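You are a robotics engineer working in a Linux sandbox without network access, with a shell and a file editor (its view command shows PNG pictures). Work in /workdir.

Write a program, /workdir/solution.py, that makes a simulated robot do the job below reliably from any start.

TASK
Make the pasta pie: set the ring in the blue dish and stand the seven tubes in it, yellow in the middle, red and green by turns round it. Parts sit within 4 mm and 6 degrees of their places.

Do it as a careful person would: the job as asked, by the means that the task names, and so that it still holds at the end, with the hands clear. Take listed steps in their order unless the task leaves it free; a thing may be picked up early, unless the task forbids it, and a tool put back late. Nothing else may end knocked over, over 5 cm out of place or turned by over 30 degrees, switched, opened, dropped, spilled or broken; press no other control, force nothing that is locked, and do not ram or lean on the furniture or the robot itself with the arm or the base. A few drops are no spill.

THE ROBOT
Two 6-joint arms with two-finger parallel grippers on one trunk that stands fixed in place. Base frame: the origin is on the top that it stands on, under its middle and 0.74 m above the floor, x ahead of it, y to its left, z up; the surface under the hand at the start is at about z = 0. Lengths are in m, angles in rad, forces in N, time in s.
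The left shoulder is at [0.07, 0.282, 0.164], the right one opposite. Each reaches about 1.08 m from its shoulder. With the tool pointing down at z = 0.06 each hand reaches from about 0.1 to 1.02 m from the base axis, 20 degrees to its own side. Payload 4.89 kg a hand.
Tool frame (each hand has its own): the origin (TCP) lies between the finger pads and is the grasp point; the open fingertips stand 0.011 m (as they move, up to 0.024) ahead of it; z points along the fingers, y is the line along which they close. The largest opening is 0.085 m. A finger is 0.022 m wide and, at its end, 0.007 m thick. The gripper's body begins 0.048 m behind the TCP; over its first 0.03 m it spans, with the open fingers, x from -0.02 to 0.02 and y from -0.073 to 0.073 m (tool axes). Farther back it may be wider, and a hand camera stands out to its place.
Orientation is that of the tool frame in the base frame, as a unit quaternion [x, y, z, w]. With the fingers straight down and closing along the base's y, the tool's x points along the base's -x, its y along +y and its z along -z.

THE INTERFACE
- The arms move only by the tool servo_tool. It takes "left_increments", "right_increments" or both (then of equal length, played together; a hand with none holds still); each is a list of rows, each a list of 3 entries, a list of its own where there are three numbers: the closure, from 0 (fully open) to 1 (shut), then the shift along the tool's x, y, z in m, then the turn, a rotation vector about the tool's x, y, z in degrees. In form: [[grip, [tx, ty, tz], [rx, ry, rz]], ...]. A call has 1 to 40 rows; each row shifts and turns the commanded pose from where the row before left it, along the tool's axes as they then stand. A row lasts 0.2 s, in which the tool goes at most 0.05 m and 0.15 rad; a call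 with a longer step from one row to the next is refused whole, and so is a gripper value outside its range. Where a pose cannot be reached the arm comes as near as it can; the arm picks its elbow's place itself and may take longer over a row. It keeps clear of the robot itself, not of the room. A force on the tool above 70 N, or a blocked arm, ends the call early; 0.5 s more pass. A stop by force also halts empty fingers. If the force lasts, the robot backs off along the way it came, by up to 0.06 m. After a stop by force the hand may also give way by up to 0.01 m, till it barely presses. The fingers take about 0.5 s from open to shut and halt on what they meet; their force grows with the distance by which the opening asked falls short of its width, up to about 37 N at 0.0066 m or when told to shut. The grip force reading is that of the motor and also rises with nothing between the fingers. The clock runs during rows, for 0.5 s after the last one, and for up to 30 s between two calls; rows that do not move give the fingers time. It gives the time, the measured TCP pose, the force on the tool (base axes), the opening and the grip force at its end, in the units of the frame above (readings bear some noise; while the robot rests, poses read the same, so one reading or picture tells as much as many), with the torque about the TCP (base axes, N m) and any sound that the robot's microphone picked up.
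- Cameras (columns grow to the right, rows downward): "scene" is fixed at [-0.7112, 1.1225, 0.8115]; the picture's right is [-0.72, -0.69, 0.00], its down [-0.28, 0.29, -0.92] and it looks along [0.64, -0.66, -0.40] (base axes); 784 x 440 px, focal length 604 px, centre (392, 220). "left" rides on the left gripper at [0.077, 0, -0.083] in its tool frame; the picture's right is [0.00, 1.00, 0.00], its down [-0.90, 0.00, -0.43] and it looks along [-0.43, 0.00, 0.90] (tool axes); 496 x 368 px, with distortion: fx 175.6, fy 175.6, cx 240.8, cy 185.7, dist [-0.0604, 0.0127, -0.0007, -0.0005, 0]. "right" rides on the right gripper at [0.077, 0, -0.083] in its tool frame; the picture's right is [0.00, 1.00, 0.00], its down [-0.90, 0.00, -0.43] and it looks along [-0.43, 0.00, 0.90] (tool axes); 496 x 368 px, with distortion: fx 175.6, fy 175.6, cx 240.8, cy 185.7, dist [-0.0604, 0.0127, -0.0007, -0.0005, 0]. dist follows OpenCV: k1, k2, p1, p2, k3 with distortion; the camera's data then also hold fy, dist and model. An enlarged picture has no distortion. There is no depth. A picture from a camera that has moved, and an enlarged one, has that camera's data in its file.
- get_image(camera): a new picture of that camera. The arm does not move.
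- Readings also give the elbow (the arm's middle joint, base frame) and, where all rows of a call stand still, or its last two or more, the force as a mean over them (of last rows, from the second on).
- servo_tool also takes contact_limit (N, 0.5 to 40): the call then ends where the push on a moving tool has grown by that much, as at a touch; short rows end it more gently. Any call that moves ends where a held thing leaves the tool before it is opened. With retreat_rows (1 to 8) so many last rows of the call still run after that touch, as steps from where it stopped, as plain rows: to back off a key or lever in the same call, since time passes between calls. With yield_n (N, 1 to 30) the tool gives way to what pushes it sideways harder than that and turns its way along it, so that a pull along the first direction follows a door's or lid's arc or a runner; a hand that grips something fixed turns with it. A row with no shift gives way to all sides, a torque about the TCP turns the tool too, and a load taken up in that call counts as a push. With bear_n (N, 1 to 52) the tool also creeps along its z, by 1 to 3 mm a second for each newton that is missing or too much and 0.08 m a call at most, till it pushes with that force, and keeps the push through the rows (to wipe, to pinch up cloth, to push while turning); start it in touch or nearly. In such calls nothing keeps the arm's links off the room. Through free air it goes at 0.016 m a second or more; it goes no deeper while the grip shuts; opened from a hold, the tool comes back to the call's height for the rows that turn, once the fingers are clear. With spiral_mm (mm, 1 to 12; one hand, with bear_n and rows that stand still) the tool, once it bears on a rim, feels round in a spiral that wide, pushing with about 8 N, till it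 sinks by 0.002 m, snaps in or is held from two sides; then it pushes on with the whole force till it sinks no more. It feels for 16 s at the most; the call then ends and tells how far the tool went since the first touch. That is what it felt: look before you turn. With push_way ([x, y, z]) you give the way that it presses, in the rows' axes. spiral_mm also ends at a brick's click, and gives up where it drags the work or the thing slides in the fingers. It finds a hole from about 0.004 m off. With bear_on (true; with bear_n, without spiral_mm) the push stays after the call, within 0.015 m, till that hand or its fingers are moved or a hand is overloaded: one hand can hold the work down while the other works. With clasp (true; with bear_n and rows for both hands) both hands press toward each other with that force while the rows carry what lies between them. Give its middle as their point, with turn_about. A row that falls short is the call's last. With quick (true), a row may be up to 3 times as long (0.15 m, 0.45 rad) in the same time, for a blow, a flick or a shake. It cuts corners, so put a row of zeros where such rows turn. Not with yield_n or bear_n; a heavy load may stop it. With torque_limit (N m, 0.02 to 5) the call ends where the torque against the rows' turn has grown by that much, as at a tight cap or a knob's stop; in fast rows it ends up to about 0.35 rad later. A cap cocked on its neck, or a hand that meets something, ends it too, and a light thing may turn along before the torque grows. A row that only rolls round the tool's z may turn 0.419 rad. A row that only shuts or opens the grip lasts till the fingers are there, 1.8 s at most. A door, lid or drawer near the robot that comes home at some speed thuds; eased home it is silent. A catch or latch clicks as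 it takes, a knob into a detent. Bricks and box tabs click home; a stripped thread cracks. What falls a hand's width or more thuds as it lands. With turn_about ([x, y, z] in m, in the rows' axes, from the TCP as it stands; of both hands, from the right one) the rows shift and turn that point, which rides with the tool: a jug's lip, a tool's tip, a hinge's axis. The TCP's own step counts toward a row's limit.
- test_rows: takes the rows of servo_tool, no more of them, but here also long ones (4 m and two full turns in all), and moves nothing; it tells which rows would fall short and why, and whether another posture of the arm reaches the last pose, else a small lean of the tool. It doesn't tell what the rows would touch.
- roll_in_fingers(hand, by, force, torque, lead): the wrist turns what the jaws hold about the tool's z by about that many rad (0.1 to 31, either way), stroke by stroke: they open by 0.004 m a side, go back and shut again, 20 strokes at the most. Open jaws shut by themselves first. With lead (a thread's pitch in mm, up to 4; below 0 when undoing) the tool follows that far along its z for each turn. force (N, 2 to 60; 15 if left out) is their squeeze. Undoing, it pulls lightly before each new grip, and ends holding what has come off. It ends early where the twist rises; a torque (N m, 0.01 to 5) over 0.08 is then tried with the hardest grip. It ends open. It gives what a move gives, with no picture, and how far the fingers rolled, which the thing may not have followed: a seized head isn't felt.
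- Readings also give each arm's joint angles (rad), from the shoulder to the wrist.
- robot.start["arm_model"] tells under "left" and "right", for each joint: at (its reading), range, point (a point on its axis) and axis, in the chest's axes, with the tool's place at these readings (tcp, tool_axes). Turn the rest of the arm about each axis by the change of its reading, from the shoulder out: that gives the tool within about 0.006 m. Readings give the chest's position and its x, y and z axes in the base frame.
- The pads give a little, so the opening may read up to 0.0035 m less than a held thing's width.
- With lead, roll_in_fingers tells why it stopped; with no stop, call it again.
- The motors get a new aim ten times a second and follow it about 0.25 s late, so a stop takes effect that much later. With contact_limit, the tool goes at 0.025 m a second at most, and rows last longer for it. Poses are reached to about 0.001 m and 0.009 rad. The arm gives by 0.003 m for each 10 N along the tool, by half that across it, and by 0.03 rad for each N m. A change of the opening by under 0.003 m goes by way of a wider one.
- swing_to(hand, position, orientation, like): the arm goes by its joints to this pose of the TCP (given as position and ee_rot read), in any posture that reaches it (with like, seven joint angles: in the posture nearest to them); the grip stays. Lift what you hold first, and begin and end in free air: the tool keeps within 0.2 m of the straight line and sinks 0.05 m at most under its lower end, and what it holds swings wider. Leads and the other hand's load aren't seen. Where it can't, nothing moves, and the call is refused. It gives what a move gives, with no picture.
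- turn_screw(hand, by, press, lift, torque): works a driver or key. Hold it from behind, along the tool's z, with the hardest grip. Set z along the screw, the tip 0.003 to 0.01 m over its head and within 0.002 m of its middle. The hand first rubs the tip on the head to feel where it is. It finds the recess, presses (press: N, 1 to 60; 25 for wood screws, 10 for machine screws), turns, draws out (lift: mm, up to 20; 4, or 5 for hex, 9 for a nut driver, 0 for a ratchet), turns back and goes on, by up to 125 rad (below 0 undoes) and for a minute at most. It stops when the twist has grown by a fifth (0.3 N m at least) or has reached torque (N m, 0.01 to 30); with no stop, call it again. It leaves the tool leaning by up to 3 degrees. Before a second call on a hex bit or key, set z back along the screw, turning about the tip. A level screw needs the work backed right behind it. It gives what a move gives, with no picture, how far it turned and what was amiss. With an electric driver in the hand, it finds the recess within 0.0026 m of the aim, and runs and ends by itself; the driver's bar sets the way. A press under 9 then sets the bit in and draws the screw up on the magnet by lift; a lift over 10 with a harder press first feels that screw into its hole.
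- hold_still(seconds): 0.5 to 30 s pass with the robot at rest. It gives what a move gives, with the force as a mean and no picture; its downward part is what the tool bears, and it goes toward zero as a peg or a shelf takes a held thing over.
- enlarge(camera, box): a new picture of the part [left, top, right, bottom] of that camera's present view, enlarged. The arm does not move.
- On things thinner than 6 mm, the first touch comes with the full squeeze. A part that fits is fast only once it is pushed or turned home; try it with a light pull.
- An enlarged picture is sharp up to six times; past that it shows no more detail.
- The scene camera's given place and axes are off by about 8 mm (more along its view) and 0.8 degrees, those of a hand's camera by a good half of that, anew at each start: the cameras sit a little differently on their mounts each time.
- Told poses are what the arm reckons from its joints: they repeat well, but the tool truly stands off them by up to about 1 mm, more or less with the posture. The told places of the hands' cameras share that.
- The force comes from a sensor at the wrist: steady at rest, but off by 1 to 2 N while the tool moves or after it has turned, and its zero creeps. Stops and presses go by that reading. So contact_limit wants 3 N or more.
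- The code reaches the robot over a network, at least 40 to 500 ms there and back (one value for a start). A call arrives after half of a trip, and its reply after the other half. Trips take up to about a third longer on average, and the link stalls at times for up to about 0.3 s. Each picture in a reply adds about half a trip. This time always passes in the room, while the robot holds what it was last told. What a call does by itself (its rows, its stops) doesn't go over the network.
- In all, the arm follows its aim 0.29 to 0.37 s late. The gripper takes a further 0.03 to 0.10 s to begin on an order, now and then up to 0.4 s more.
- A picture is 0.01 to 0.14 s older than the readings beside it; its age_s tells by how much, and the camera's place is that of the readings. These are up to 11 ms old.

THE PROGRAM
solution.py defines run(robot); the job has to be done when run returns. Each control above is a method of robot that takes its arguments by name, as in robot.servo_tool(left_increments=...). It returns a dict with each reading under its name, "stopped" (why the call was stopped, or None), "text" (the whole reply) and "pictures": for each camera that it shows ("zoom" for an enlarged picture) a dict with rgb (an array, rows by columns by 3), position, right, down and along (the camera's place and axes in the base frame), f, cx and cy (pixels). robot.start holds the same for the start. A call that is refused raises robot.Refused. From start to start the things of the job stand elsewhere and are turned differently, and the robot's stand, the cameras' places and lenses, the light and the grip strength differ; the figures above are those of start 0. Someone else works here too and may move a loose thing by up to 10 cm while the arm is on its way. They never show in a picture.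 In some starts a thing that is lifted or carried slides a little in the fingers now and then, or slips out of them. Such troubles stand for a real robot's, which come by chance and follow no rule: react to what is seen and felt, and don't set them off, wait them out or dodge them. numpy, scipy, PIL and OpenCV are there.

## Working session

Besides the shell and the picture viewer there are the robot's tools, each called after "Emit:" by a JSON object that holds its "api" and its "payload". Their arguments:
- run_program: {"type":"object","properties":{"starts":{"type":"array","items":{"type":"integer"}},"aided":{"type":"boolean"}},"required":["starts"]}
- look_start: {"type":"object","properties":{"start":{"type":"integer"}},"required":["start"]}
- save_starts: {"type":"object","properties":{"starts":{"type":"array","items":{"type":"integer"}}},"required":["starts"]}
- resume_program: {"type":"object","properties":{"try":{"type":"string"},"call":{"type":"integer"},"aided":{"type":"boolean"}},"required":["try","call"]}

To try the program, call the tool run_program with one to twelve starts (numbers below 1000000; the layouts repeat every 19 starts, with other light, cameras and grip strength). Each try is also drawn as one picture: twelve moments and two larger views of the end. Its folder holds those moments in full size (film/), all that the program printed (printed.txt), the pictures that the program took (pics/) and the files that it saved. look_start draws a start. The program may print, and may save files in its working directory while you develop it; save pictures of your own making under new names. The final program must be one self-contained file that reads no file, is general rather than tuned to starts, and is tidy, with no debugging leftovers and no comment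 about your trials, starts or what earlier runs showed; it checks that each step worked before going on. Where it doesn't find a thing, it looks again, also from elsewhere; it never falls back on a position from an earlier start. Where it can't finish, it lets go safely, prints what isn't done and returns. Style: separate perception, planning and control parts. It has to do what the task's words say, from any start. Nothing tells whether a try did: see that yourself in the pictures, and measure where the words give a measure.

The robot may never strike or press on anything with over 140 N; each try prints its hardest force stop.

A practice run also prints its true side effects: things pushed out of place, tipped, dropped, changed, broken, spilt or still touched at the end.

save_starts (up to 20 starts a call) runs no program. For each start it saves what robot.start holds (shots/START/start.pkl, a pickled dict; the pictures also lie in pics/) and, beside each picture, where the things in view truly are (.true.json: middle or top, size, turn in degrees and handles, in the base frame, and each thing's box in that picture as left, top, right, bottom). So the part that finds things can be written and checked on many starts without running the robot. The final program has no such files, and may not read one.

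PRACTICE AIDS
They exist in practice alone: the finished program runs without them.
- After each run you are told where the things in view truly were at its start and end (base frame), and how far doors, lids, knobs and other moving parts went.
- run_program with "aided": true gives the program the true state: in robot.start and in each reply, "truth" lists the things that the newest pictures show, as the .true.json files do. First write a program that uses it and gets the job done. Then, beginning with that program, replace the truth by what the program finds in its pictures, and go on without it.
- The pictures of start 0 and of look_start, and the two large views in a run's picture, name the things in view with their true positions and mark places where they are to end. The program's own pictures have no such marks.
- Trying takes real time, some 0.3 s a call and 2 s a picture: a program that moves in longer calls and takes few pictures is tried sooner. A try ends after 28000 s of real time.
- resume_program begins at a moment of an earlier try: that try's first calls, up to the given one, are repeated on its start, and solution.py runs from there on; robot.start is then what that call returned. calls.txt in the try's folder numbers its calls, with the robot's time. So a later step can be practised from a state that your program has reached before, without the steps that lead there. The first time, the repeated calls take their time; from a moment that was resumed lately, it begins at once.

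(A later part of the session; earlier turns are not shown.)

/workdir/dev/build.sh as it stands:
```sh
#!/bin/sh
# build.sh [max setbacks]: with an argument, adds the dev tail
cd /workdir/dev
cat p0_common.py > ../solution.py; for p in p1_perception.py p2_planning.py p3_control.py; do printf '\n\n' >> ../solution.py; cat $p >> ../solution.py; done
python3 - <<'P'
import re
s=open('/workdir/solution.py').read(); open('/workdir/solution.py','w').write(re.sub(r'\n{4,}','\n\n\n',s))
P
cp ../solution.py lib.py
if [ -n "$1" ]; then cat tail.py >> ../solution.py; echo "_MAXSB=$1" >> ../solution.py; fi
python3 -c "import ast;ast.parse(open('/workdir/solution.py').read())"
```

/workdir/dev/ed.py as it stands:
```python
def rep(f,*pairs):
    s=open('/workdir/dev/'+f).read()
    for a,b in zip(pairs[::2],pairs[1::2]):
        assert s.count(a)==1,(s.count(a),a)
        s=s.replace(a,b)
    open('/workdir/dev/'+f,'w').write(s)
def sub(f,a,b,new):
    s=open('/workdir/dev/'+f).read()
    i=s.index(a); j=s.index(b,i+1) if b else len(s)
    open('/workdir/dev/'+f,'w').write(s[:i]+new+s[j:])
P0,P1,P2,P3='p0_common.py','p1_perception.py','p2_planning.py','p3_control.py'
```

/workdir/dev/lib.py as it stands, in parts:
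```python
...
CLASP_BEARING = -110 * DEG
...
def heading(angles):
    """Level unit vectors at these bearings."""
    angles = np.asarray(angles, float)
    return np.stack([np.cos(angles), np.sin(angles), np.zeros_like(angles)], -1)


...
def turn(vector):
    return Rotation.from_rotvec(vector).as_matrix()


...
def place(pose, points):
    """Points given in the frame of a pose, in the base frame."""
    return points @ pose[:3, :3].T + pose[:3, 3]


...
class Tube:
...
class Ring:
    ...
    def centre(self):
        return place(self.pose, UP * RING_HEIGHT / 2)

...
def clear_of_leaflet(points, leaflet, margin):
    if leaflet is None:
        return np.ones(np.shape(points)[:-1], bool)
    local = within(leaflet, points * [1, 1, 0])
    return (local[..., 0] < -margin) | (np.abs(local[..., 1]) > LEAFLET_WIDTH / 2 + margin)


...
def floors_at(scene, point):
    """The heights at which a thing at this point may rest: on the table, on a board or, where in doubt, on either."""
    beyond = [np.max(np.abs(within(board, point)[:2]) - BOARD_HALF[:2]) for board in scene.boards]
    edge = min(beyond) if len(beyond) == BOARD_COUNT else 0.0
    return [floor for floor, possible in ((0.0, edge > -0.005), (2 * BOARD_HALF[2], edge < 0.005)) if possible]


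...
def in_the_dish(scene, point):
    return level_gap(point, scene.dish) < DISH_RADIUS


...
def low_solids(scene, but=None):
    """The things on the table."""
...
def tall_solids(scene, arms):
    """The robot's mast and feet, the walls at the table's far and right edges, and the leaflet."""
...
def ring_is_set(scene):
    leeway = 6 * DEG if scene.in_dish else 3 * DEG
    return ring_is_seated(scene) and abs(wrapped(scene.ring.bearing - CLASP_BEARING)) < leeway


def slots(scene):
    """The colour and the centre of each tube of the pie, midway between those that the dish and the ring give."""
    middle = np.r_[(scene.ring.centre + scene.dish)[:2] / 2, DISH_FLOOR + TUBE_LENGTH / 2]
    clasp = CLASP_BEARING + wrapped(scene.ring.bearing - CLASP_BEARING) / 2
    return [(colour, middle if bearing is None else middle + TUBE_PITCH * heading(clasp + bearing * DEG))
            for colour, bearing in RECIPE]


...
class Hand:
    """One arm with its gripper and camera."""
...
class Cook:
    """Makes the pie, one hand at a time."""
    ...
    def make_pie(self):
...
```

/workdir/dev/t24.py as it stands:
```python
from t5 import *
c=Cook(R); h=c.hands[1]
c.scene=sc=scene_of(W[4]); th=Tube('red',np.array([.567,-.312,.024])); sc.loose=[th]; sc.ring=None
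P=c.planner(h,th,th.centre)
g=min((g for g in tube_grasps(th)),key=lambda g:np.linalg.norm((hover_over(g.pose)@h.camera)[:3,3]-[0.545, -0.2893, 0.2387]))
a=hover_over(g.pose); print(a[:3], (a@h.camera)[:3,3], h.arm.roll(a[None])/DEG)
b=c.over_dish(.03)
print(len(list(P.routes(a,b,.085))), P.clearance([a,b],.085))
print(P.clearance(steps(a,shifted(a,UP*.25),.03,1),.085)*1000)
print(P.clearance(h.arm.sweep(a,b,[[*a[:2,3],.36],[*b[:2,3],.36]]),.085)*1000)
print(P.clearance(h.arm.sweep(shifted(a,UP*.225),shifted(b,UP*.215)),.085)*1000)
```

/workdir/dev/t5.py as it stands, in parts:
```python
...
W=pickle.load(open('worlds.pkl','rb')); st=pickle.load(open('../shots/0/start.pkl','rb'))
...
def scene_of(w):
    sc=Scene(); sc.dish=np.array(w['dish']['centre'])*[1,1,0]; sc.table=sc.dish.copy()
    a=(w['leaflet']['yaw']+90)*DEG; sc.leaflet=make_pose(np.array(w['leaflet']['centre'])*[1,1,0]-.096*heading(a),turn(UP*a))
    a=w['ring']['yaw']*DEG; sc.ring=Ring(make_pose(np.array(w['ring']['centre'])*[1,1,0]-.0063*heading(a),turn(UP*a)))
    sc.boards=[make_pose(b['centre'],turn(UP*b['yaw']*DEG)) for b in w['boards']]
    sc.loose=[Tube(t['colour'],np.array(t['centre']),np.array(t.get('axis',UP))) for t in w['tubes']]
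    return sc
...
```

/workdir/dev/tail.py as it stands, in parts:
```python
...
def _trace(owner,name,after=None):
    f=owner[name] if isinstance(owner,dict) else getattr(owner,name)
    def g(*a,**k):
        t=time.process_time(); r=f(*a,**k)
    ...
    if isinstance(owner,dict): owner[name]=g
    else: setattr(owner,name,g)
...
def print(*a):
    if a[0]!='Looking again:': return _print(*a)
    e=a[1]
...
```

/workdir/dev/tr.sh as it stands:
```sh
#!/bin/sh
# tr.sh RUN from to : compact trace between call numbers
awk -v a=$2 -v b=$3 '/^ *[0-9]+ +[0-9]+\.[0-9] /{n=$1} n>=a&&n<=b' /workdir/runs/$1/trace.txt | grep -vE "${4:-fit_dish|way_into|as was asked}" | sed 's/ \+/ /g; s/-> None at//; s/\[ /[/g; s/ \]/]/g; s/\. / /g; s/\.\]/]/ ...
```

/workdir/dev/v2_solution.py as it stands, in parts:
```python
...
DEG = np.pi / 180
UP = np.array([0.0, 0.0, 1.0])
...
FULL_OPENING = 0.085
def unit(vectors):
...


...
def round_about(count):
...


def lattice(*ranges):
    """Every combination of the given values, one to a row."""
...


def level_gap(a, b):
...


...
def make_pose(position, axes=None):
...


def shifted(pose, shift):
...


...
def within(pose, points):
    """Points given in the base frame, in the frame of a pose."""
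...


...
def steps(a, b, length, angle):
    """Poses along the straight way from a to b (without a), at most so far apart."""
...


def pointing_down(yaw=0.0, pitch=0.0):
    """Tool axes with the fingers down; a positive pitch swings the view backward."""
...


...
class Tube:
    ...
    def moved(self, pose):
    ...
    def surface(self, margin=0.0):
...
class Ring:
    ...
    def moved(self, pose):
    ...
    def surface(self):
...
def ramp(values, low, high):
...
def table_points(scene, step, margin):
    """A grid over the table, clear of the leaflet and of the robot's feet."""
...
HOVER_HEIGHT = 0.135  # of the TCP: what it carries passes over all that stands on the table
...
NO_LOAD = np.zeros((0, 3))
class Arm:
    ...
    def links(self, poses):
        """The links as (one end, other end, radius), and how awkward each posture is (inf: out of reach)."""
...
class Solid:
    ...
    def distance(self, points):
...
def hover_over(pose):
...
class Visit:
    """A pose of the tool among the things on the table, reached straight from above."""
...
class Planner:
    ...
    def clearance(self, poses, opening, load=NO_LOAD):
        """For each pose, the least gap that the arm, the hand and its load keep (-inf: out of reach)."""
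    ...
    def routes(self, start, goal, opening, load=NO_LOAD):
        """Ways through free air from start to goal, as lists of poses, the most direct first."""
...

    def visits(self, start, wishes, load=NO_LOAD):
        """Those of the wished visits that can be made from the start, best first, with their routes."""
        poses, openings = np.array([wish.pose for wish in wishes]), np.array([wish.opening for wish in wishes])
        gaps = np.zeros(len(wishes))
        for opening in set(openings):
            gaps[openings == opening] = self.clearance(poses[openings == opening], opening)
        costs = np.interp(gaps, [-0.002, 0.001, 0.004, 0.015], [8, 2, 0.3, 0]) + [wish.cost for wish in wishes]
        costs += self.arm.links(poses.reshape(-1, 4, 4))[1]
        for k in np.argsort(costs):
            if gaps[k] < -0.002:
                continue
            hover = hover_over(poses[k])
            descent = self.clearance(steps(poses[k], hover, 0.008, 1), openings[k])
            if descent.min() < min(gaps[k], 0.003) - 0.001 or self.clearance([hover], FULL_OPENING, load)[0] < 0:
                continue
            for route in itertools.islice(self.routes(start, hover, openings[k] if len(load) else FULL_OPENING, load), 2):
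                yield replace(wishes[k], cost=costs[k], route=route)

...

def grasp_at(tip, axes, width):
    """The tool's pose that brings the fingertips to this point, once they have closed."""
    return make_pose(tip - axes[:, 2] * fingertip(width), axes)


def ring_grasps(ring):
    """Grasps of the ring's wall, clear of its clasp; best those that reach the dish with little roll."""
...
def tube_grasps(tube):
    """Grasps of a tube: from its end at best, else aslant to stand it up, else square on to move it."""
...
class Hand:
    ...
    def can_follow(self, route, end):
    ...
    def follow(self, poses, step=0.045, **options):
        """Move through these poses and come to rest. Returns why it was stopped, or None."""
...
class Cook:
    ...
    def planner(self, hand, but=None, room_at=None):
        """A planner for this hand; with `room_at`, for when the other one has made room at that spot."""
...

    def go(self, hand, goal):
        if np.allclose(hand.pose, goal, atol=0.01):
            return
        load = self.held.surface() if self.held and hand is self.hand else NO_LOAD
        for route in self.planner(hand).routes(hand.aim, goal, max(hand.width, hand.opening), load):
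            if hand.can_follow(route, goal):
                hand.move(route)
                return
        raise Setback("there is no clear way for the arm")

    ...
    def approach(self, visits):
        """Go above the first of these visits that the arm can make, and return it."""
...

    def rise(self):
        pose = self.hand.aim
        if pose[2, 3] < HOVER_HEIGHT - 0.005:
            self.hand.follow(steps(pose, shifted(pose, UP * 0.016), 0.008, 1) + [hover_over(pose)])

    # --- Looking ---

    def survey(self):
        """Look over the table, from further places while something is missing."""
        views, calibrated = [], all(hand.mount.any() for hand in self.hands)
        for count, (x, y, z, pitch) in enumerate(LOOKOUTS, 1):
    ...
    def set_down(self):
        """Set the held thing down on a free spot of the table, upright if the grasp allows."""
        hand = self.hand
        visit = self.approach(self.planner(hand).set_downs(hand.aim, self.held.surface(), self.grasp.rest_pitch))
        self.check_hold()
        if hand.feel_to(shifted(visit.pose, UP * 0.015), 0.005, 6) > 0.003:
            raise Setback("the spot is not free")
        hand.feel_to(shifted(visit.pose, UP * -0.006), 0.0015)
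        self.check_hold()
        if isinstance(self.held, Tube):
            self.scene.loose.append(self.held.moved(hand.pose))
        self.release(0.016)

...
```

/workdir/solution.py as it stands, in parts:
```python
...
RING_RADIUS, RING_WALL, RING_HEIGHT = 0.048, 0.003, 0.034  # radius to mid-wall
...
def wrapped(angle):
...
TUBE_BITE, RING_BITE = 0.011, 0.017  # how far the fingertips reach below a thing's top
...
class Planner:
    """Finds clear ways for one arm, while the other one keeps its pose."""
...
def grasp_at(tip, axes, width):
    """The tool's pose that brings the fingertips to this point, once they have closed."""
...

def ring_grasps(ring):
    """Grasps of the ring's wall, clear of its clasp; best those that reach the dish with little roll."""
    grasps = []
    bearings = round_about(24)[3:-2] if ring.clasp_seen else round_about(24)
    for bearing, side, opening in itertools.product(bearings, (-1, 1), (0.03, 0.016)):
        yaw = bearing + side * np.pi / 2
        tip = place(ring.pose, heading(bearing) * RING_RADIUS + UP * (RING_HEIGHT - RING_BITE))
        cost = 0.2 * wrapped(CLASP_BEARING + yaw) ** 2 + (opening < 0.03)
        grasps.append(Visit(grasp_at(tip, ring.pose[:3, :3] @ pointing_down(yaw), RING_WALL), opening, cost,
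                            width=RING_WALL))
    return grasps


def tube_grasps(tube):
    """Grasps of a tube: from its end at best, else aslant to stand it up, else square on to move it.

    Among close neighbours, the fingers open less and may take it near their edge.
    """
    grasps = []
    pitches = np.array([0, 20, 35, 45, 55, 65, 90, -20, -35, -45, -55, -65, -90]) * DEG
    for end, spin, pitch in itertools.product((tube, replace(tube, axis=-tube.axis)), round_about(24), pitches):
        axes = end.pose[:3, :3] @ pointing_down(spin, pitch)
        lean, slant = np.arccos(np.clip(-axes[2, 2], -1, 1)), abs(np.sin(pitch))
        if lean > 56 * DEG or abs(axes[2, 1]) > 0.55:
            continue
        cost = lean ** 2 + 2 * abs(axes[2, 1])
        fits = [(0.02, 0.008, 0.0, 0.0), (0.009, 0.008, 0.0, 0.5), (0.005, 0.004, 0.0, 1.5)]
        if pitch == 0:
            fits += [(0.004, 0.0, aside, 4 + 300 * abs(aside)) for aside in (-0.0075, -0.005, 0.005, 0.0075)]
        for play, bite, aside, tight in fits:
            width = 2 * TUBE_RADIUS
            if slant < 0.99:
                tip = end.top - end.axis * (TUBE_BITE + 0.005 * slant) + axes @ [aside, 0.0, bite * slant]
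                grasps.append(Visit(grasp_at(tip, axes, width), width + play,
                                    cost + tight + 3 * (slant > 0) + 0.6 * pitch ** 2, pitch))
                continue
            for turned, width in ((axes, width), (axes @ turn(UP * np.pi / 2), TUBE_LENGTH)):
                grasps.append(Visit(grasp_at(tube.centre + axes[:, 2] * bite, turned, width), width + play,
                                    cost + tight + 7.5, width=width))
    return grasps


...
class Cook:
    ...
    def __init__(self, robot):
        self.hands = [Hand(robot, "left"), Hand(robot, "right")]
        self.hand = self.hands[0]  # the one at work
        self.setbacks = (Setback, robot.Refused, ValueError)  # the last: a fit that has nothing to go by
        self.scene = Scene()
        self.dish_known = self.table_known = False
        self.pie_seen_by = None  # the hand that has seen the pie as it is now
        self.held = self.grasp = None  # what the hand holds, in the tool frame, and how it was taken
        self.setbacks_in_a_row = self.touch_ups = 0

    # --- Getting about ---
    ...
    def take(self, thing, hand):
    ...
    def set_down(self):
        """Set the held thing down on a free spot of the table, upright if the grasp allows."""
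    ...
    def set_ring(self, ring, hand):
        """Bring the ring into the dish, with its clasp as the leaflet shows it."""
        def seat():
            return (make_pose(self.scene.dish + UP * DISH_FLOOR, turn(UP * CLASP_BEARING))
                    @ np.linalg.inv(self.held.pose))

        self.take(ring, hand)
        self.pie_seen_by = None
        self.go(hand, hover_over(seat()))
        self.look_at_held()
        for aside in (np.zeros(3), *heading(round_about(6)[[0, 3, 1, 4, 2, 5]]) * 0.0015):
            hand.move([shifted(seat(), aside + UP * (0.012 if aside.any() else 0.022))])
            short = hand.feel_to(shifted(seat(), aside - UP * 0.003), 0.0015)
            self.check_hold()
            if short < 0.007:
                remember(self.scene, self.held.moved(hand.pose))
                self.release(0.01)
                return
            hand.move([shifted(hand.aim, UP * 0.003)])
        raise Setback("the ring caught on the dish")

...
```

```bash
cd /workdir/dev; cp ../solution.py v2_solution.py; python3 - <<'E'
from ed import *
sub(P2,'    def visits(self, start, wishes','\n\n\ndef grasp_at','''    def ways_out(self, start, load=NO_LOAD):
        """Short straight ways from a tight place into freer air, the best first; none if it is not tight."""
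        at_start = self.clearance([start], FULL_OPENING, load)[0]
        if at_start > 0.008:
            return []
        ways = [steps(start, shifted(start, 0.06 * direction), 0.011, 1)
                for direction in unit(lattice([-1, 0, 1], [-1, 0, 1], [0.1, 1]))]
        gaps = np.array([self.clearance(way, FULL_OPENING, load) for way in ways])
        return [ways[k] for k in np.argsort(-gaps[:, -1]) if min(gaps[k].min() + 0.002, gaps[k, -1]) > at_start]

    def rate(self, wishes):
        """The gap that each of these visits keeps, and its whole cost."""
        poses, openings = np.array([wish.pose for wish in wishes]), np.array([wish.opening for wish in wishes])
        gaps = np.zeros(len(wishes))
        for opening in set(openings):
            gaps[openings == opening] = self.clearance(poses[openings == opening], opening)
        costs = np.interp(gaps, [-0.002, 0.001, 0.004, 0.015], [8, 2, 0.3, 0]) + [wish.cost for wish in wishes]
        return gaps, costs + self.arm.links(poses.reshape(-1, 4, 4))[1]

    def visits(self, start, wishes, load=NO_LOAD):
        """Those of the wished visits that can be made from the start, best first, once for each clear route."""
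        gaps, costs = self.rate(wishes)
        for k in np.argsort(costs):
            if gaps[k] < -0.002:
                continue
            wish, hover = wishes[k], hover_over(wishes[k].pose)
            descent = self.clearance(steps(wish.pose, hover, 0.008, 1), wish.opening)
            if descent.min() < min(gaps[k], 0.003) - 0.001 or self.clearance([hover], FULL_OPENING, load)[0] < 0:
                continue
            for route in self.routes(start, hover, wish.opening if len(load) else FULL_OPENING, load):
                yield replace(wish, cost=costs[k], route=route)

    def resting_places(self, start, load, pitch):
        """Wished visits that bring the load to rest on free spots of the table, with the tool at this pitch."""
        spots = table_points(self.scene, 0.035, 0.06)
        spots = spots[spots[:, 0] > 0.18 + 0.2 * np.abs(spots[:, 1])]
        room = np.min([solid.distance(spots + UP * 0.005) for solid in self.low + self.tall], axis=0)
        headroom = np.min([solid.distance(spots + UP * 0.2) for solid in self.tall], axis=0)
        above = np.array([make_pose(spot + UP * 0.06, pointing_down()) for spot in spots])
        reach = np.ptp(load @ pointing_down(0.0, pitch).T, axis=0)[:2].max() / 2
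        costs = (level_gap(spots, start[:3, 3]) + level_gap(spots, self.scene.dish) + self.arm.links(above)[1]
                 + ramp(headroom, 0.15, 0.08) + 0.5 * ramp(room - reach, 0.06, 0.02)
                 + np.where(room - reach > 0.02, 0, np.inf))
        wishes = []
        for k, yaw in itertools.product(np.argsort(costs)[:min(40, np.isfinite(costs).sum())], round_about(12)):
            axes = pointing_down(yaw, pitch)
            turned = load @ axes.T
            foot = np.r_[turned.mean(0)[:2], turned[:, 2].min()]
            wishes.append(Visit(make_pose(spots[k] - foot, axes), 0.064, costs[k]))
        return wishes

    def set_downs(self, start, held, pitch, used):
        """Visits that set the held thing down: best where it is easy to take again, and away from spots used before."""
        wishes = self.resting_places(start, held.surface(), pitch)
        resting = make_pose(np.zeros(3), pointing_down(0.0, pitch))
        grasps = sorted(grasps_of(held.moved(resting)), key=lambda grasp: grasp.cost)[:8]
        again = [self.rate([replace(grasp, pose=wish.pose @ resting.T @ grasp.pose) for wish in wishes])[1]
                 for grasp in grasps]
        for wish, cost in zip(wishes, np.min(again, axis=0)):
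            wish.cost += min(cost, 12) + 0.5 * sum(level_gap(wish.pose[:3, 3], spot) < 0.07 for spot in used)
        return self.visits(start, wishes, held.surface())

    def pick_ups(self, start, thing, misses):
        """Visits that grasp a thing such that it can be set down again; those like earlier misses come last."""
        grasps, dead_ends = grasps_of(thing), set()
        for grasp, miss in itertools.product(grasps, misses):
            if level_gap(grasp.pose[:3, 3], miss[:3, 3]) < 0.1:
                grasp.cost += 0.5 + (np.sum(grasp.pose[:3, :3] * miss[:3, :3]) > 1 + 2 * np.cos(40 * DEG))
        for grasp in self.visits(start, grasps):
            hover, load, pitch = grasp.route[-1], within(grasp.pose, thing.surface()), grasp.rest_pitch
            if pitch in dead_ends:
                continue
            if pitch == 0 or next(self.visits(hover, self.resting_places(hover, load, pitch), load), None):
                yield grasp
            else:
                dead_ends.add(pitch)


def grasps_of(thing):
    return ring_grasps(thing) if isinstance(thing, Ring) else tube_grasps(thing)''')
rep(P3,'''        self.setbacks_in_a_row = self.touch_ups = 0
''','''        self.spots_used = []  # where things have been set down
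        self.setbacks_in_a_row = self.touch_ups = 0
''',
'''        visit = self.approach(self.planner(hand).set_downs(hand.aim, self.held.surface(), self.grasp.rest_pitch))
''','''        visit = self.approach(self.planner(hand).set_downs(hand.aim, self.held, self.grasp.rest_pitch, self.spots_used))
        self.spots_used.append(visit.pose[:3, 3])
''',
'''    def rise(self):
        pose = self.hand.aim
        if pose[2, 3] < HOVER_HEIGHT - 0.005:
            self.hand.follow(steps(pose, shifted(pose, UP * 0.016), 0.008, 1) + [hover_over(pose)])
''','''    def rise(self):
        """Go straight up from among the things, and on into freer air if it is tight there."""
        hand = self.hand
        if hand.aim[2, 3] < HOVER_HEIGHT - 0.005:
            hand.follow(steps(hand.aim, shifted(hand.aim, UP * 0.016), 0.008, 1) + [hover_over(hand.aim)])
        for way in self.planner(hand).ways_out(hand.aim, self.load(hand)):
            if hand.can_follow(way, way[-1]):
                hand.follow(way)
                break
''',
'''        load = self.held.surface() if self.held and hand is self.hand else NO_LOAD
        for route in self.planner(hand).routes(hand.aim, goal, max(hand.width, hand.opening), load):
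''','''        for route in self.planner(hand).routes(hand.aim, goal, max(hand.width, hand.opening), self.load(hand)):
''',
'''    def go(self, hand, goal):
''','''    def load(self, hand):
        return self.held.surface() if self.held and hand is self.hand else NO_LOAD

    def go(self, hand, goal):
''')
E
./build.sh; awk 'length>120{print FNR}' ../solution.py; cat >> t24.py <<'E'
for w in P.ways_out(a)[:3]: print(w[-1][:3,3],P.clearance(w,.085)*1000,len(list(P.routes(w[-1],b,.085))))
E
python3 t24.py | tail -3; cat t12.py | head -50
```

```text
[ 0.57 -0.38  0.14] [11.77 19.4  27.47 36.35 45.63 55.1 ] 7
[ 0.53 -0.36  0.14] [ 5.83  8.95 15.91 23.55 31.1  38.74] 9
[ 0.57 -0.36  0.18] [ 7.45 10.78 15.4  21.48 28.23 35.25] 8
from t5 import *
c=Cook(R); c.scene=sc=scene_of(W[3]); sc.dish=np.array([.2546,-.0884,0]); sc.ring=Ring(make_pose(sc.dish+UP*.008,turn(UP*CLASP_BEARING))); sc.loose=[]
for name,P in (('79',[[228.7,-75.7],[249.6,-102.3],[254.9,-59.4],[282.6,-104],[281.2,-73.7]]),('penta',(sc.dish+heading(round_about(5))*.0265)[:,:2]*1000),('six',(sc.dish+np.vstack([heading(round_about(6))[:5]*.031,[0,0,0]]))[:,:2]*1000)):
  sc.in_dish=[Tube('red',np.r_[p,32]/1000) for p in P]
  for th in sc.in_dish:
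    h=c.hands[0]; t=time.time(); g=next(c.planner(h,th,th.centre).pick_ups(rest_pose(sc,h.arm,sc.dish),th,[]),None)
    print(name,g and ('%.1f'%g.cost,within(g.pose,th.centre)*1000),'%.1fs'%(time.time()-t))
```

```bash
cd /workdir/dev; python3 - <<'E'
from ed import *
rep(P2,'''        again = [self.rate([replace(grasp, pose=wish.pose @ resting.T @ grasp.pose) for wish in wishes])[1]
                 for grasp in grasps]
''','''        moves = [wish.pose @ np.linalg.inv(resting) for wish in wishes]
        again = [self.rate([replace(grasp, pose=move @ grasp.pose) for move in moves])[1] for grasp in grasps]
''')
E
./build.sh; cat > kin.py <<'E'
"""Dry run of the real control flow: ideal arm, true scene, one tube at a random place."""
import sys,time
from t5 import *
import lib
def follow(self,poses,step=0,**o):
    self.aim=poses[-1]; w=self.opening
    if C.hand is self and self.opening<.045 and getattr(C,'gw',None) and self.opening<C.gw: w=C.gw
    self.reading={self.side+'_position':self.aim[:3,3],self.side+'_ee_rot':Rotation.from_matrix(self.aim[:3,:3]).as_quat(),self.side+'_width':w}
Hand.follow=follow; Hand.can_follow=lambda *a:True; Hand.look=lambda *a:None
ap=Cook.approach
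def approach(self,v):
    v=ap(self,v)
    if self.held is None: self.gw=v.width
    return v
Cook.approach=approach
def closely(self,th):
    if isinstance(th,Tube): th.centre[2]=floors_at(self.scene,th.centre)[-1]+(.024 if th.upright else .015)
    LOG.append('%s%s%s'%(self.hand.side[0],'O' if isinstance(th,Ring) else '|' if th.upright else '_',(th.centre[:2]*100).round().astype(int))); return th
Cook.look_closely=closely; Cook.look_at_held=lambda s:None; Cook.check_dish=lambda s,v,l:s.scene.dish
lib.read_pie=lambda *a:None; lib.read_table=lambda *a,**k:True
ins=Cook.insert
def insert(self,way,yaw):
    r=ins(self,way,yaw); self.scene.in_dish.append(Tube(self.held.colour,way[-1])); return r
Cook.insert=insert
lib.print=lambda *a:LOG.append('!'+str(a[-1])[:24]) if a[0][0]!='T' else None
lib.MOST_ROUNDS=16
for seed in range(int(sys.argv[1]),int(sys.argv[2])):
    rng=np.random.default_rng(seed); s=seed%19; C=Cook(R); C.scene=sc=scene_of(W[s]); LOG=[]
    sc.leaflet=shifted(sc.leaflet,np.r_[rng.normal(0,.004,2),0])
    for h in C.hands: h.mount+=1e-9
    C.dish_known=C.table_known=True; C.hand=C.hands[rng.integers(2)]
    ring=seed%5==0; th=sc.ring if ring else sc.loose[rng.integers(7)]
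    if not ring: sc.ring=Ring(make_pose(sc.dish+UP*.008,turn(UP*CLASP_BEARING)))
    solids=low_solids(sc,th)[2*(not ring):]+tall_solids(sc,[h.arm for h in C.hands])
    while True:
        p=th.centre*[1,1,0]+heading(rng.uniform(0,7))*rng.uniform(.02,.1 if ring else .14)
        if min(x.distance(p+UP*.01) for x in solids)>(.07 if ring else .028) and clear_of_leaflet(p,sc.leaflet,.02): break
    if ring:
        sc.ring=Ring(make_pose(p,turn(UP*rng.uniform(0,7)))); lib.undone=lambda sc:[] if ring_is_set(sc) else ['ring']
        rm=remember; lib.remember=lambda sc,t:rm(sc,t.moved(make_pose(UP*(.008*in_the_dish(sc,t.centre)-t.pose[2,3]))) if isinstance(t,Ring) else t)
    else:
        lib.undone=undone
        lying=rng.random()<.65; th.centre=p+UP*(floors_at(sc,p)[-1]+(.015 if lying else .024)); th.axis=heading(rng.uniform(0,7)) if lying else UP.copy()
        for t in sc.loose: t.colour='x'
        th.colour='red'; sc.in_dish=[Tube(c,x) for c,x in slots(sc)[:6]]
    t=time.process_time(); C.make_pie(); print(seed,s,p[:2].round(3),'n=%d'%len(LOG),*LOG,'%.0fs'%(time.process_time()-t),flush=True)
E
export OMP_NUM_THREADS=1; (timeout 560 python3 kin.py 0 200 > /tmp/a.txt 2>&1 & timeout 560 python3 kin.py 200 400 > /tmp/b.txt 2>&1; wait); wc -l /tmp/[ab].txt; head -5 /tmp/a.txt; cat /tmp/[ab].txt | grep -vE "n=[12] [^!]*$" | cut -c1-230
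```

```text
  73 /tmp/a.txt
  52 /tmp/b.txt
 125 total
0 0 [0.4  0.35] n=1 lO[40 35] 1s
1 1 [0.37 0.12] n=2 l_[37 12] l|[43 11] 13s
2 2 [ 0.51 -0.16] n=1 r|[ 51 -16] 6s
3 3 [ 0.24 -0.24] n=9 !there is no clear way fo !there is no clear way fo !there is no clear way fo !there is no clear way fo !there is no clear way fo !there is no clear way fo !there is no clear way fo !there is no clear way fo !Not done: red tubes not  1s
4 4 [ 0.14 -0.17] n=2 r_[ 14 -17] r|[26  0] 14s
3 3 [ 0.24 -0.24] n=9 !there is no clear way fo !there is no clear way fo !there is no clear way fo !there is no clear way fo !there is no clear way fo !there is no clear way fo !there is no clear way fo !there is no clear way fo 
8 8 [ 0.43 -0.01] n=3 l_[43 -1] l_[43  4] l|[43 11] 27s
12 12 [0.17 0.24] n=3 !there is no clear way fo l_[17 24] l|[51 40] 15s
14 14 [0.31 0.21] n=3 !there is no clear way fo l_[31 21] l|[51 42] 15s
17 17 [ 0.3  -0.18] n=3 l_[ 31 -18] l_[ 22 -10] l|[19 -3] 22s
22 3 [ 0.25 -0.41] n=9 !there is no clear way fo !there is no clear way fo !there is no clear way fo !there is no clear way fo !there is no clear way fo !there is no clear way fo !there is no clear way fo !there is no clear way fo
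31 12 [0.06 0.1 ] n=9 !there is no clear way fo !there is no clear way fo !there is no clear way fo !there is no clear way fo !there is no clear way fo !there is no clear way fo !there is no clear way fo !there is no clear way fo 
33 14 [ 0.03 -0.1 ] n=9 !there is no clear way fo !there is no clear way fo !there is no clear way fo !there is no clear way fo !there is no clear way fo !there is no clear way fo !there is no clear way fo !there is no clear way f
41 3 [ 0.37 -0.4 ] n=9 !there is no clear way fo !there is no clear way fo !there is no clear way fo !there is no clear way fo !there is no clear way fo !there is no clear way fo !there is no clear way fo !there is no clear way fo
50 12 [0.25 0.35] n=9 !there is no clear way fo !there is no clear way fo !there is no clear way fo !there is no clear way fo !there is no clear way fo !there is no clear way fo !there is no clear way fo !there is no clear way fo 
52 14 [ 0.31 -0.1 ] n=3 !there is no clear way fo l_[ 31 -10] l|[51 42] 14s
60 3 [0.37 0.35] n=9 !there is no clear way fo !there is no clear way fo !there is no clear way fo !there is no clear way fo !there is no clear way fo !there is no clear way fo !there is no clear way fo !there is no clear way fo !
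69 12 [ 0.17 -0.34] n=9 !there is no clear way fo !there is no clear way fo !there is no clear way fo !there is no clear way fo !there is no clear way fo !there is no clear way fo !there is no clear way fo !there is no clear way f
71 14 [ 0.34 -0.05] n=9 !there is no clear way fo !there is no clear way fo !there is no clear way fo !there is no clear way fo !there is no clear way fo !there is no clear way fo !there is no clear way fo !there is no clear way f
202 12 [ 0.28 -0.2 ] n=3 !there is no clear way fo l_[ 28 -20] l|[37 -9] 13s
204 14 [0.22 0.25] n=4 !there is no clear way fo r_[22 25] r_[ 51 -35] r|[ 37 -39] 26s
207 17 [ 0.1  -0.32] n=9 !the missing tubes are no !the missing tubes are no !the missing tubes are no !the missing tubes are no !the missing tubes are no !the missing tubes are no !the missing tubes are no !the missing tubes are 
212 3 [ 0.23 -0.25] n=9 !there is no clear way fo !there is no clear way fo !there is no clear way fo !there is no clear way fo !there is no clear way fo !there is no clear way fo !there is no clear way fo !there is no clear way f
221 12 [ 0.14 -0.33] n=3 !there is no clear way fo l|[ 14 -33] l|[37 -9] 14s
223 14 [0.16 0.32] n=9 !there is no clear way fo !there is no clear way fo !there is no clear way fo !there is no clear way fo !there is no clear way fo !there is no clear way fo !there is no clear way fo !there is no clear way fo
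231 3 [0.18 0.18] n=9 !there is no clear way fo !there is no clear way fo !there is no clear way fo !there is no clear way fo !there is no clear way fo !there is no clear way fo !there is no clear way fo !there is no clear way fo 
240 12 [0.26 0.35] n=9 !there is no clear way fo !there is no clear way fo !there is no clear way fo !there is no clear way fo !there is no clear way fo !there is no clear way fo !there is no clear way fo !there is no clear way fo
242 14 [0.32 0.24] n=3 !there is no clear way fo l_[32 24] l|[54 38] 13s
244 16 [0.4  0.02] n=3 r_[40  2] r_[21  9] r|[35  5] 25s
250 3 [0.3  0.32] n=9 !there is no clear way fo !there is no clear way fo !there is no clear way fo !there is no clear way fo !there is no clear way fo !there is no clear way fo !there is no clear way fo !there is no clear way fo 
```

```bash
cd /workdir/dev; sed -i 's/    for h in C.hands: h.mount+=1e-9/    for h in C.hands: h.mount+=1e-9; h.follow([make_pose([.44,.3*h.sign,.36],pointing_down(0,18*DEG))])/' kin.py
export OMP_NUM_THREADS=1; (timeout 2400 python3 kin.py 0 200 > /tmp/a.txt 2>&1 & timeout 2400 python3 kin.py 200 400 > /tmp/b.txt 2>&1; wait); echo done
```

```text
Still running in the background as job /tmp/bash_jobs.1000/fe96796c3690 (pid 9289).
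```

```bash
sleep 200; wc -l /tmp/[ab].txt; cat /tmp/[ab].txt | grep -oE "n=[0-9]+" | sort | uniq -c | tr '\n' ' '; cat /tmp/[ab].txt | grep -vE "n=[123] [^!]*$" | cut -c1-150; cat /tmp/[ab].txt | grep -E "\|.*\|" | cut -c1-150
```

```text
  200 /tmp/a.txt
  200 /tmp/b.txt
  400 total
    182 n=1     201 n=2      13 n=3       1 n=5       3 n=9 145 12 [0.23 0.42] n=9 !the ring is not to be ha !the ring is not to be ha !the ring is not to be ha !the ring is not to be ha !the ring is not to be 
185 14 [0.22 0.45] n=9 !the ring is not to be ha !the ring is not to be ha !the ring is not to be ha !the ring is not to be ha !the ring is not to be 
207 17 [ 0.1  -0.32] n=9 !the missing tubes are no !the missing tubes are no !the missing tubes are no !the missing tubes are no !the missing tubes ar
336 13 [ 0.1  -0.29] n=5 !the missing tubes are no !the missing tubes are no !the missing tubes are no r_[ 10 -29] r|[ 54 -25] 20s
22 3 [ 0.25 -0.41] n=2 r|[ 25 -42] r|[ 51 -52] 12s
69 12 [ 0.17 -0.34] n=2 r|[ 17 -34] r|[37 -9] 12s
156 4 [ 0.56 -0.28] n=2 r|[ 56 -28] r|[ 61 -42] 14s
166 14 [0.21 0.36] n=2 l|[21 36] l|[51 42] 11s
194 4 [ 0.08 -0.03] n=2 r|[ 8 -3] r|[22  7] 14s
221 12 [ 0.14 -0.33] n=2 l|[ 14 -33] l|[37 -9] 14s
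238 10 [ 0.17 -0.4 ] n=2 r|[ 17 -40] r|[ 54 -32] 16s
273 7 [ 0.06 -0.05] n=2 l|[ 6 -5] l|[22 -7] 14s
316 12 [ 0.11 -0.28] n=2 r|[ 11 -29] r|[33  2] 15s
344 2 [ 0.1  -0.24] n=2 r|[ 10 -24] r|[22  4] 13s
367 6 [ 0.15 -0.37] n=2 l|[ 15 -37] l|[26 -3] 12s
399 0 [ 0.13 -0.3 ] n=2 r|[ 13 -30] r|[47 -3] 12s
```

```bash
cd /workdir/dev; python3 - <<'E'
from ed import *
sub(P2,'def ring_grasps(ring):','\n\n\ndef tube_grasps','''def ring_grasps(ring):
    """Grasps of the ring's wall, clear of its clasp: from above at best, with little roll left to do, else aslant."""
    grasps = []
    bearings = round_about(24)[3:-2] if ring.clasp_seen else round_about(24)
    pitches = np.array([0, 20, 35, -20, -35]) * DEG
    for bearing, side, opening, pitch in itertools.product(bearings, (-1, 1), (0.03, 0.016), pitches):
        yaw = bearing + side * np.pi / 2
        tip = place(ring.pose, heading(bearing) * RING_RADIUS + UP * (RING_HEIGHT - RING_BITE))
        cost = 0.2 * wrapped(CLASP_BEARING + yaw) ** 2 if pitch == 0 else 4 + pitch ** 2
        grasps.append(Visit(grasp_at(tip, ring.pose[:3, :3] @ pointing_down(yaw, pitch), RING_WALL), opening,
                            cost + (opening < 0.03), pitch, RING_WALL))
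    return grasps''')
rep(P3,'''        self.take(ring, hand)
''','''        self.take(ring, hand)
        if self.grasp.rest_pitch != 0:
            self.set_down()
            return
''','''"""Bring the ring into the dish, with its clasp as the leaflet shows it."""''',
'''"""Take the ring and set it in the dish as the leaflet shows it, or on the table if it was taken aslant."""''')
E
./build.sh; awk 'length>120{print FNR}' ../solution.py
sed -i 's/^for seed in range(int(sys.argv\[1\]),int(sys.argv\[2\])):/for seed in eval(sys.argv[1]):/' kin.py
export OMP_NUM_THREADS=1; (timeout 560 python3 kin.py "[145,185]+[s for s in range(400,2400,5) if s%19 in (12,14,3)]" > /tmp/a.txt 2>&1 & timeout 560 python3 kin.py "[s for s in range(400,1600,5) if s%19 in (4,5,7,9,11,18)]" > /tmp/b.txt 2>&1; wait);  wc -l /tmp/[ab].txt; cat /tmp/[ab].txt | grep -vE "n=1 [^!]*$" | cut -c1-110
```

```text
  65 /tmp/a.txt
  75 /tmp/b.txt
 140 total
145 12 [0.23 0.42] n=2 lO[23 42] lO[51 40] 7s
185 14 [0.22 0.45] n=2 lO[22 45] lO[51 42] 10s
470 14 [0.25 0.46] n=2 lO[25 46] lO[51 42] 9s
660 14 [0.21 0.4 ] n=2 lO[21 40] lO[51 49] 12s
755 14 [0.23 0.41] n=2 lO[23 41] lO[51 49] 7s
850 14 [0.22 0.4 ] n=2 lO[22 40] lO[51 49] 12s
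1000 12 [0.23 0.39] n=2 lO[23 39] lO[51 40] 9s
1135 14 [0.21 0.36] n=2 lO[21 36] lO[51 49] 9s
1325 14 [0.22 0.47] n=2 lO[22 47] lO[51 49] 11s
1380 12 [0.22 0.38] n=2 lO[22 38] lO[51 40] 9s
1570 12 [0.24 0.4 ] n=2 lO[24 40] lO[51 40] 10s
1800 14 [0.22 0.42] n=2 lO[22 42] lO[51 49] 13s
1895 14 [0.23 0.41] n=2 lO[23 41] lO[51 42] 11s
1990 14 [0.23 0.38] n=2 lO[23 38] lO[51 42] 10s
2180 14 [0.23 0.38] n=2 lO[23 38] lO[51 49] 12s
745 4 [0.12 0.29] n=2 lO[12 29] lO[54 32] 7s
1025 18 [0.25 0.39] n=2 lO[25 39] lO[54 30] 8s
1405 18 [0.25 0.43] n=2 lO[25 43] lO[54 30] 9s
```

```bash
cd /workdir/dev; cat > pocket_tail.py <<'E'

# carry the ring close to the left base, and a tube into the pocket beside the leaflet, before doing the job
_PH={'ring':True,'tube':True}
_go=grasps_of
def grasps_of(t):
    G=_go(t)
    if isinstance(t,Ring) and _PH['ring']: return [g for g in G if abs(g.rest_pitch)>.5]
    if isinstance(t,Tube) and _PH['tube'] and t.upright and t.centre[1]<-.15: return [g for g in G if .3<abs(g.rest_pitch)<.4]
    return G
_sd=Planner.set_downs
def _sd2(self,start,held,pitch,used):
    k='ring' if isinstance(held,Ring) else 'tube'
    if not _PH[k] or (k=='tube' and not .3<abs(pitch)<.4): return _sd(self,start,held,pitch,used)
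    _PH[k]=False; load=held.surface(); W=[]
    for d in np.arange(0,.08,.005):
        spot=np.array([.21+d,.42,0]) if k=='ring' else place(self.scene.leaflet,np.array([.085,-.265-d,0]))
        for yaw in round_about(24):
            axes=pointing_down(yaw,pitch); t=load@axes.T
            W.append(Visit(make_pose(spot-np.r_[t.mean(0)[:2],t[:,2].min()],axes),.064,d*200))
    return self.visits(start,W,load)
Planner.set_downs=_sd2
_trace(Planner,'ways_out')
E
./build.sh 12; cat pocket_tail.py >> ../solution.py
```

```text
(no output)
```

Emit:
{"api": "run_program", "payload": {"starts": [212,213,128], "aided": true}}

```text
start 212: the program ran to its end; ended at 870 s after 534 calls; force stops 0; side effects: none; picture: runs/027_start212/film.png
truly, at the start (base frame, m): baking ring middle [0.304, 0.29, 0.017], turned -44.0 degrees; filled pasta tube middle [0.26, -0.341, 0.024], turned 78.0 degrees; filled pasta tube middle [0.263, 0.161, 0.034], turned 81.0 degrees; filled pasta tube middle [0.351, -0.028, 0.024], turned 108.0 degrees; filled pasta tube middle [0.2, -0.225, 0.034], turned -98.0 degrees; filled pasta tube middle [0.137, -0.098, 0.024], turned 95.0 degrees; filled pasta tube middle [0.264, -0.215, 0.024], turned -50.0 degrees; filled pasta tube middle [0.179, -0.331, 0.034], turned 159.0 degrees; leaflet middle [0.522, -0.084, 0.133], turned -83.0 degrees; iron pie dish middle [0.255, -0.089, 0.009], turned -90.0 degrees
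truly, at the end (base frame, m): baking ring middle [0.253, -0.095, 0.025], turned -110.0 degrees; filled pasta tube middle [0.254, -0.09, 0.032], turned 101.0 degrees; filled pasta tube middle [0.281, -0.104, 0.032], turned 136.0 degrees; filled pasta tube middle [0.28, -0.074, 0.032], turned 104.0 degrees; filled pasta tube middle [0.254, -0.057, 0.032], turned -88.0 degrees; filled pasta tube middle [0.227, -0.073, 0.032], turned 165.0 degrees; filled pasta tube middle [0.228, -0.104, 0.032], turned 33.0 degrees; filled pasta tube middle [0.254, -0.12, 0.032], turned -127.0 degrees; leaflet middle [0.522, -0.084, 0.133], turned -83.0 degrees; floured board middle [0.275, 0.108, 0.005], turned -98.0 degrees
The pasta pie is made.
setbacks 1

start 213: the program ran to its end; ended at 873 s after 466 calls; force stops 0; side effects: none; picture: runs/027_start213/film.png
truly, at the start (base frame, m): baking ring middle [0.216, 0.276, 0.017], turned -121.0 degrees; filled pasta tube middle [0.515, -0.303, 0.024], turned 150.0 degrees; filled pasta tube middle [0.152, -0.008, 0.024], turned -80.0 degrees; filled pasta tube middle [0.405, -0.015, 0.015], turned -171.0 degrees; filled pasta tube middle [0.325, -0.171, 0.015], turned 15.0 degrees; filled pasta tube middle [0.219, -0.086, 0.024], turned 111.0 degrees; filled pasta tube middle [0.456, -0.166, 0.024], turned 121.0 degrees; filled pasta tube middle [0.244, -0.224, 0.024], turned 113.0 degrees; leaflet middle [0.605, -0.046, 0.133], turned -95.0 degrees; floured board middle [0.355, -0.264, 0.005], turned -90.0 degrees; floured board middle [0.38, 0.094, 0.005], turned -82.0 degrees; iron pie dish middle [0.355, -0.089, 0.009], turned -90.0 degrees
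truly, at the end (base frame, m): baking ring middle [0.353, -0.093, 0.025], turned -110.0 degrees; filled pasta tube middle [0.355, -0.089, 0.032], turned -94.0 degrees; filled pasta tube middle [0.382, -0.104, 0.032], turned -104.0 degrees; filled pasta tube middle [0.354, -0.12, 0.032], turned -133.0 degrees; filled pasta tube middle [0.328, -0.105, 0.032], turned -16.0 degrees; filled pasta tube middle [0.381, -0.073, 0.032], turned 131.0 degrees; filled pasta tube middle [0.354, -0.059, 0.032], turned -136.0 degrees; filled pasta tube middle [0.327, -0.074, 0.032], turned -177.0 degrees; floured board middle [0.355, -0.264, 0.005], turned -90.0 degrees; leaflet middle [0.605, -0.046, 0.133], turned -95.0 degrees; floured board middle [0.38, 0.094, 0.005], turned -82.0 degrees; iron pie dish middle [0.355, -0.089, 0.009], turned -90.0 degrees
The pasta pie is made.
setbacks 1

start 128: the program ran to its end; ended at 814 s after 499 calls; force stops 0; side effects: none; picture: runs/027_start128/film.png
truly, at the start (base frame, m): baking ring middle [0.255, 0.43, 0.017], turned -149.0 degrees; filled pasta tube middle [0.305, -0.202, 0.034], turned -86.0 degrees; filled pasta tube middle [0.014, 0.236, 0.024], turned 46.0 degrees; filled pasta tube middle [0.257, 0.164, 0.034], turned -135.0 degrees; filled pasta tube middle [0.253, -0.132, 0.034], turned -144.0 degrees; filled pasta tube middle [0.218, 0.231, 0.034], turned 35.0 degrees; filled pasta tube middle [0.326, -0.144, 0.034], turned -161.0 degrees; filled pasta tube middle [0.062, -0.07, 0.024], turned 66.0 degrees; leaflet middle [0.498, 0.034, 0.133], turned -102.0 degrees; iron pie dish middle [0.255, 0.011, 0.009], turned -90.0 degrees; floured board middle [0.268, -0.172, 0.005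], turned -86.0 degrees; floured board middle [0.228, 0.18, 0.005], turned -90.0 degrees
truly, at the end (base frame, m): baking ring middle [0.254, 0.005, 0.025], turned -109.0 degrees; filled pasta tube middle [0.256, 0.012, 0.032], turned -106.0 degrees; filled pasta tube middle [0.227, -0.006, 0.032], turned 61.0 degrees; filled pasta tube middle [0.282, 0.028, 0.032], turned -145.0 degrees; filled pasta tube middle [0.255, 0.042, 0.032], turned -123.0 degrees; filled pasta tube middle [0.229, 0.026, 0.032], turned 20.0 degrees; filled pasta tube middle [0.282, -0.004, 0.032], turned -121.0 degrees; filled pasta tube middle [0.256, -0.02, 0.032], turned -18.0 degrees; leaflet middle [0.498, 0.034, 0.133], turned -102.0 degrees; floured board middle [0.269, -0.172, 0.005], turned -87.0 degrees; floured board middle [0.228, 0.18, 0.005], turned -90.0 degrees
The pasta pie is made.
setbacks 2
```

```bash
cd /workdir/runs; for r in 027_start212 027_start213 027_start128; do echo $r; W=170 ../dev/tr.sh $r 1 640 | grep -E "SETBACK|look_closely ring|ways_out.*-> \[\[|o64|look_closely.*\[5" | cut -d' ' -f2,4- | sed 's/ z\[[^]]*\] x\[[^]]*\]//; s/\], \[.*//'; done; W=150 ../dev/tr.sh 027_start128 75 135 | grep -E "feel_to|set_opening" | cut -d' ' -f2,4-
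```

```text
027_start212
88 look_closely ring[295.4 296.9 0] b0.0 t[0 0] -> ring[299.8 294.3 0] b-43.0 t[0 0] 
97 approach  -> V([235.7 377.2 36.7] o64 c0.7 rp0) 
107 look_closely ring[210.3 420 0.3] b-15.0 t[-0.1 -0.2] -> ring[217.5 421.4 -2.3] b-24.5 t[0.2 1] 
116 approach  -> V([474 349.1 36.7] o64 c1.1 rp0) 
126 look_closely ring[508.3 385.1 -0.7] b-104.8 t[0.2 -0.2] -> ring[512.1 377.6 0] b-113.5 t[0 0] 
193 SETBACK the fingers do not hold what they should ['next_step', 'add_tube', 'stand_in_pie', 'take', 'check_hold']
262 approach  -> V([544.5 -349.8 54.9] o64 c1.1 rp0) 
455 approach  -> V([298.7 10.9 49.7] o64 c1.0 rp0) 
489 look_closely r[540.5 -344.5 24.1] t0.1 -> r[540.1 -345 24] 
499 approach  -> V([512.3 -448.8 54.9] o64 c1.0 rp0) 
506 look_closely r[508.6 -455.2 24.3] t0.3 -> r[509 -455.6 24] 
027_start213
88 look_closely ring[216.8 283 0] b0.0 t[0 0] -> ring[219.1 281.1 0] b-120.5 t[0 0] 
97 approach  -> V([235.7 462.8 36.7] o64 c0.8 rp0) 
110 look_closely ring[210.4 420.6 0.5] b-90.1 t[-0.1 -0] -> ring[217.8 418.5 0] b-80.5 t[0 0] 
119 approach  -> V([549.4 363 36.7] o64 c0.9 rp0) 
129 look_closely ring[535.4 314.8 0.6] b-75.0 t[-0.1 0.1] -> ring[543.1 314.5 0] b-67.5 t[0 0] 
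216 approach  -> V([561.4 -340 54.9] o64 c9.0 rp0) 
231 look_closely r[568.4 -340.7 24.4] t0.2 -> r[567.2 -340.8 24] 
305 look_closely y[514.9 -302.5 24] -> y[514.7 -302.6 24] 
341 approach  -> V([232.8 63 42.7] o64 c1.0 rp0) 
387 SETBACK the fingers met something on the way down ['next_step', 'add_tube', 'stand_in_pie', 'take']
425 approach  -> V([213.7 -92.9 42.7] o64 c1.0 rp0) 
027_start128
88 look_closely ring[254.6 437.6 0] b0.0 t[0 0] -> ring[260.3 433 0] b-149.5 t[0 0] 
97 approach  -> V([235.7 377.2 36.7] o64 c0.7 rp0) 
107 look_closely ring[210.2 420 -0.2] b-150.0 t[-0 0.1] -> ring[217.9 422 0] b-158.0 t[0 0] 
116 approach  -> V([557.9 423.8 36.7] o64 c1.0 rp0) 
126 look_closely ring[510.1 410.6 -0] b-90.1 t[0.1 -0.1] -> ring[509.9 417.3 0] b-99.5 t[0 0] 
299 SETBACK stopped in row 11 (right hand): the held thing left the tool; the commanded pose is now the measured one ['next_step', 'add_tube', 'stand_in_pie', 'set
342 SETBACK stopped in row 18 (right hand): the held thing left the tool; the commanded pose is now the measured one ['next_step', 'add_tube', 'stand_in_pie', 'set
422 approach  -> V([341.1 91.4 54.9] o64 c1.4 rp0) 
91 set_opening left 0.0300 [286.4 390.7 134.8] w30.4 F[-0.1, 0.6, -1.8] 
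92 feel_to left [286.4 390.5 61.7] 0.0050 6 -> 0.0001 at[286.5 390.8 61.8] w30.4 F[0.3, -0.4, 0.1] 
93 feel_to left [286.4 390.5 36.7] 0.0030 5 -> -0.0003 at[285.9 390.7 36.4] w30.4 F[0.1, -0.8, -0.1] 
94 set_opening left 0.0000 [286 390.7 36.5] w5.3 F[0.5, -0.2, 0.3] 
98 feel_to left [235.7 377.2 51.7] 0.0050 6 -> 0.0003 at[236 377 52] w5.3 F[-0.7, -0.9, -0.3] 
99 feel_to left [235.7 377.2 30.7] 0.0015 -> 0.0059 at[235.9 377.2 36.6] w5.3 F[1.4, 0.2, 1.6] 
100 set_opening left 0.0213 [235.9 377.2 36.6] w20.9 F[1.2, 0.3, 0.9] 
110 set_opening left 0.0300 [248.8 382.6 135.1] w29.9 F[0.3, 0.0, -0.4] 
111 feel_to left [248.7 382.7 61.7] 0.0050 6 -> 0.0001 at[248.3 382.7 61.8] w29.9 F[0.8, 0.4, 1.1] 
112 feel_to left [248.7 382.7 36.7] 0.0030 5 -> -0.0001 at[248.7 383.1 36.6] w29.9 F[-1.1, 0.3, 0.0] 
113 set_opening left 0.0000 [248.7 383.2 36.7] w4.8 F[-0.5, 0.0, -0.4] 
117 feel_to left [557.9 423.8 51.7] 0.0050 6 -> 0.0012 at[558.4 424.6 52.9] w4.8 F[0.3, 0.5, 0.6] 
118 feel_to left [557.9 423.8 30.7] 0.0015 -> 0.0059 at[558.2 424.2 36.6] w4.8 F[0.0, 0.2, 0.0] 
119 set_opening left 0.0208 [558.2 424.2 36.5] w20.9 F[0.1, 0.4, -0.7] 
129 set_opening left 0.0300 [537.2 378 134.9] w30.4 F[0.3, -0.5, 1.1] 
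130 feel_to left [537.8 378.2 66] 0.0050 6 -> 0.0001 at[537.7 377.9 66.1] w30.4 F[0.3, 0.4, 0.0] 
131 feel_to left [537.8 378.2 41] 0.0030 5 -> 0.0002 at[538.1 378.1 41.2] w30.4 F[0.5, 0.2, 0.3] 
132 set_opening left 0.0000 [538.1 378.1 41.2] w4.0 F[0.4, 0.1, 0.4] 
```

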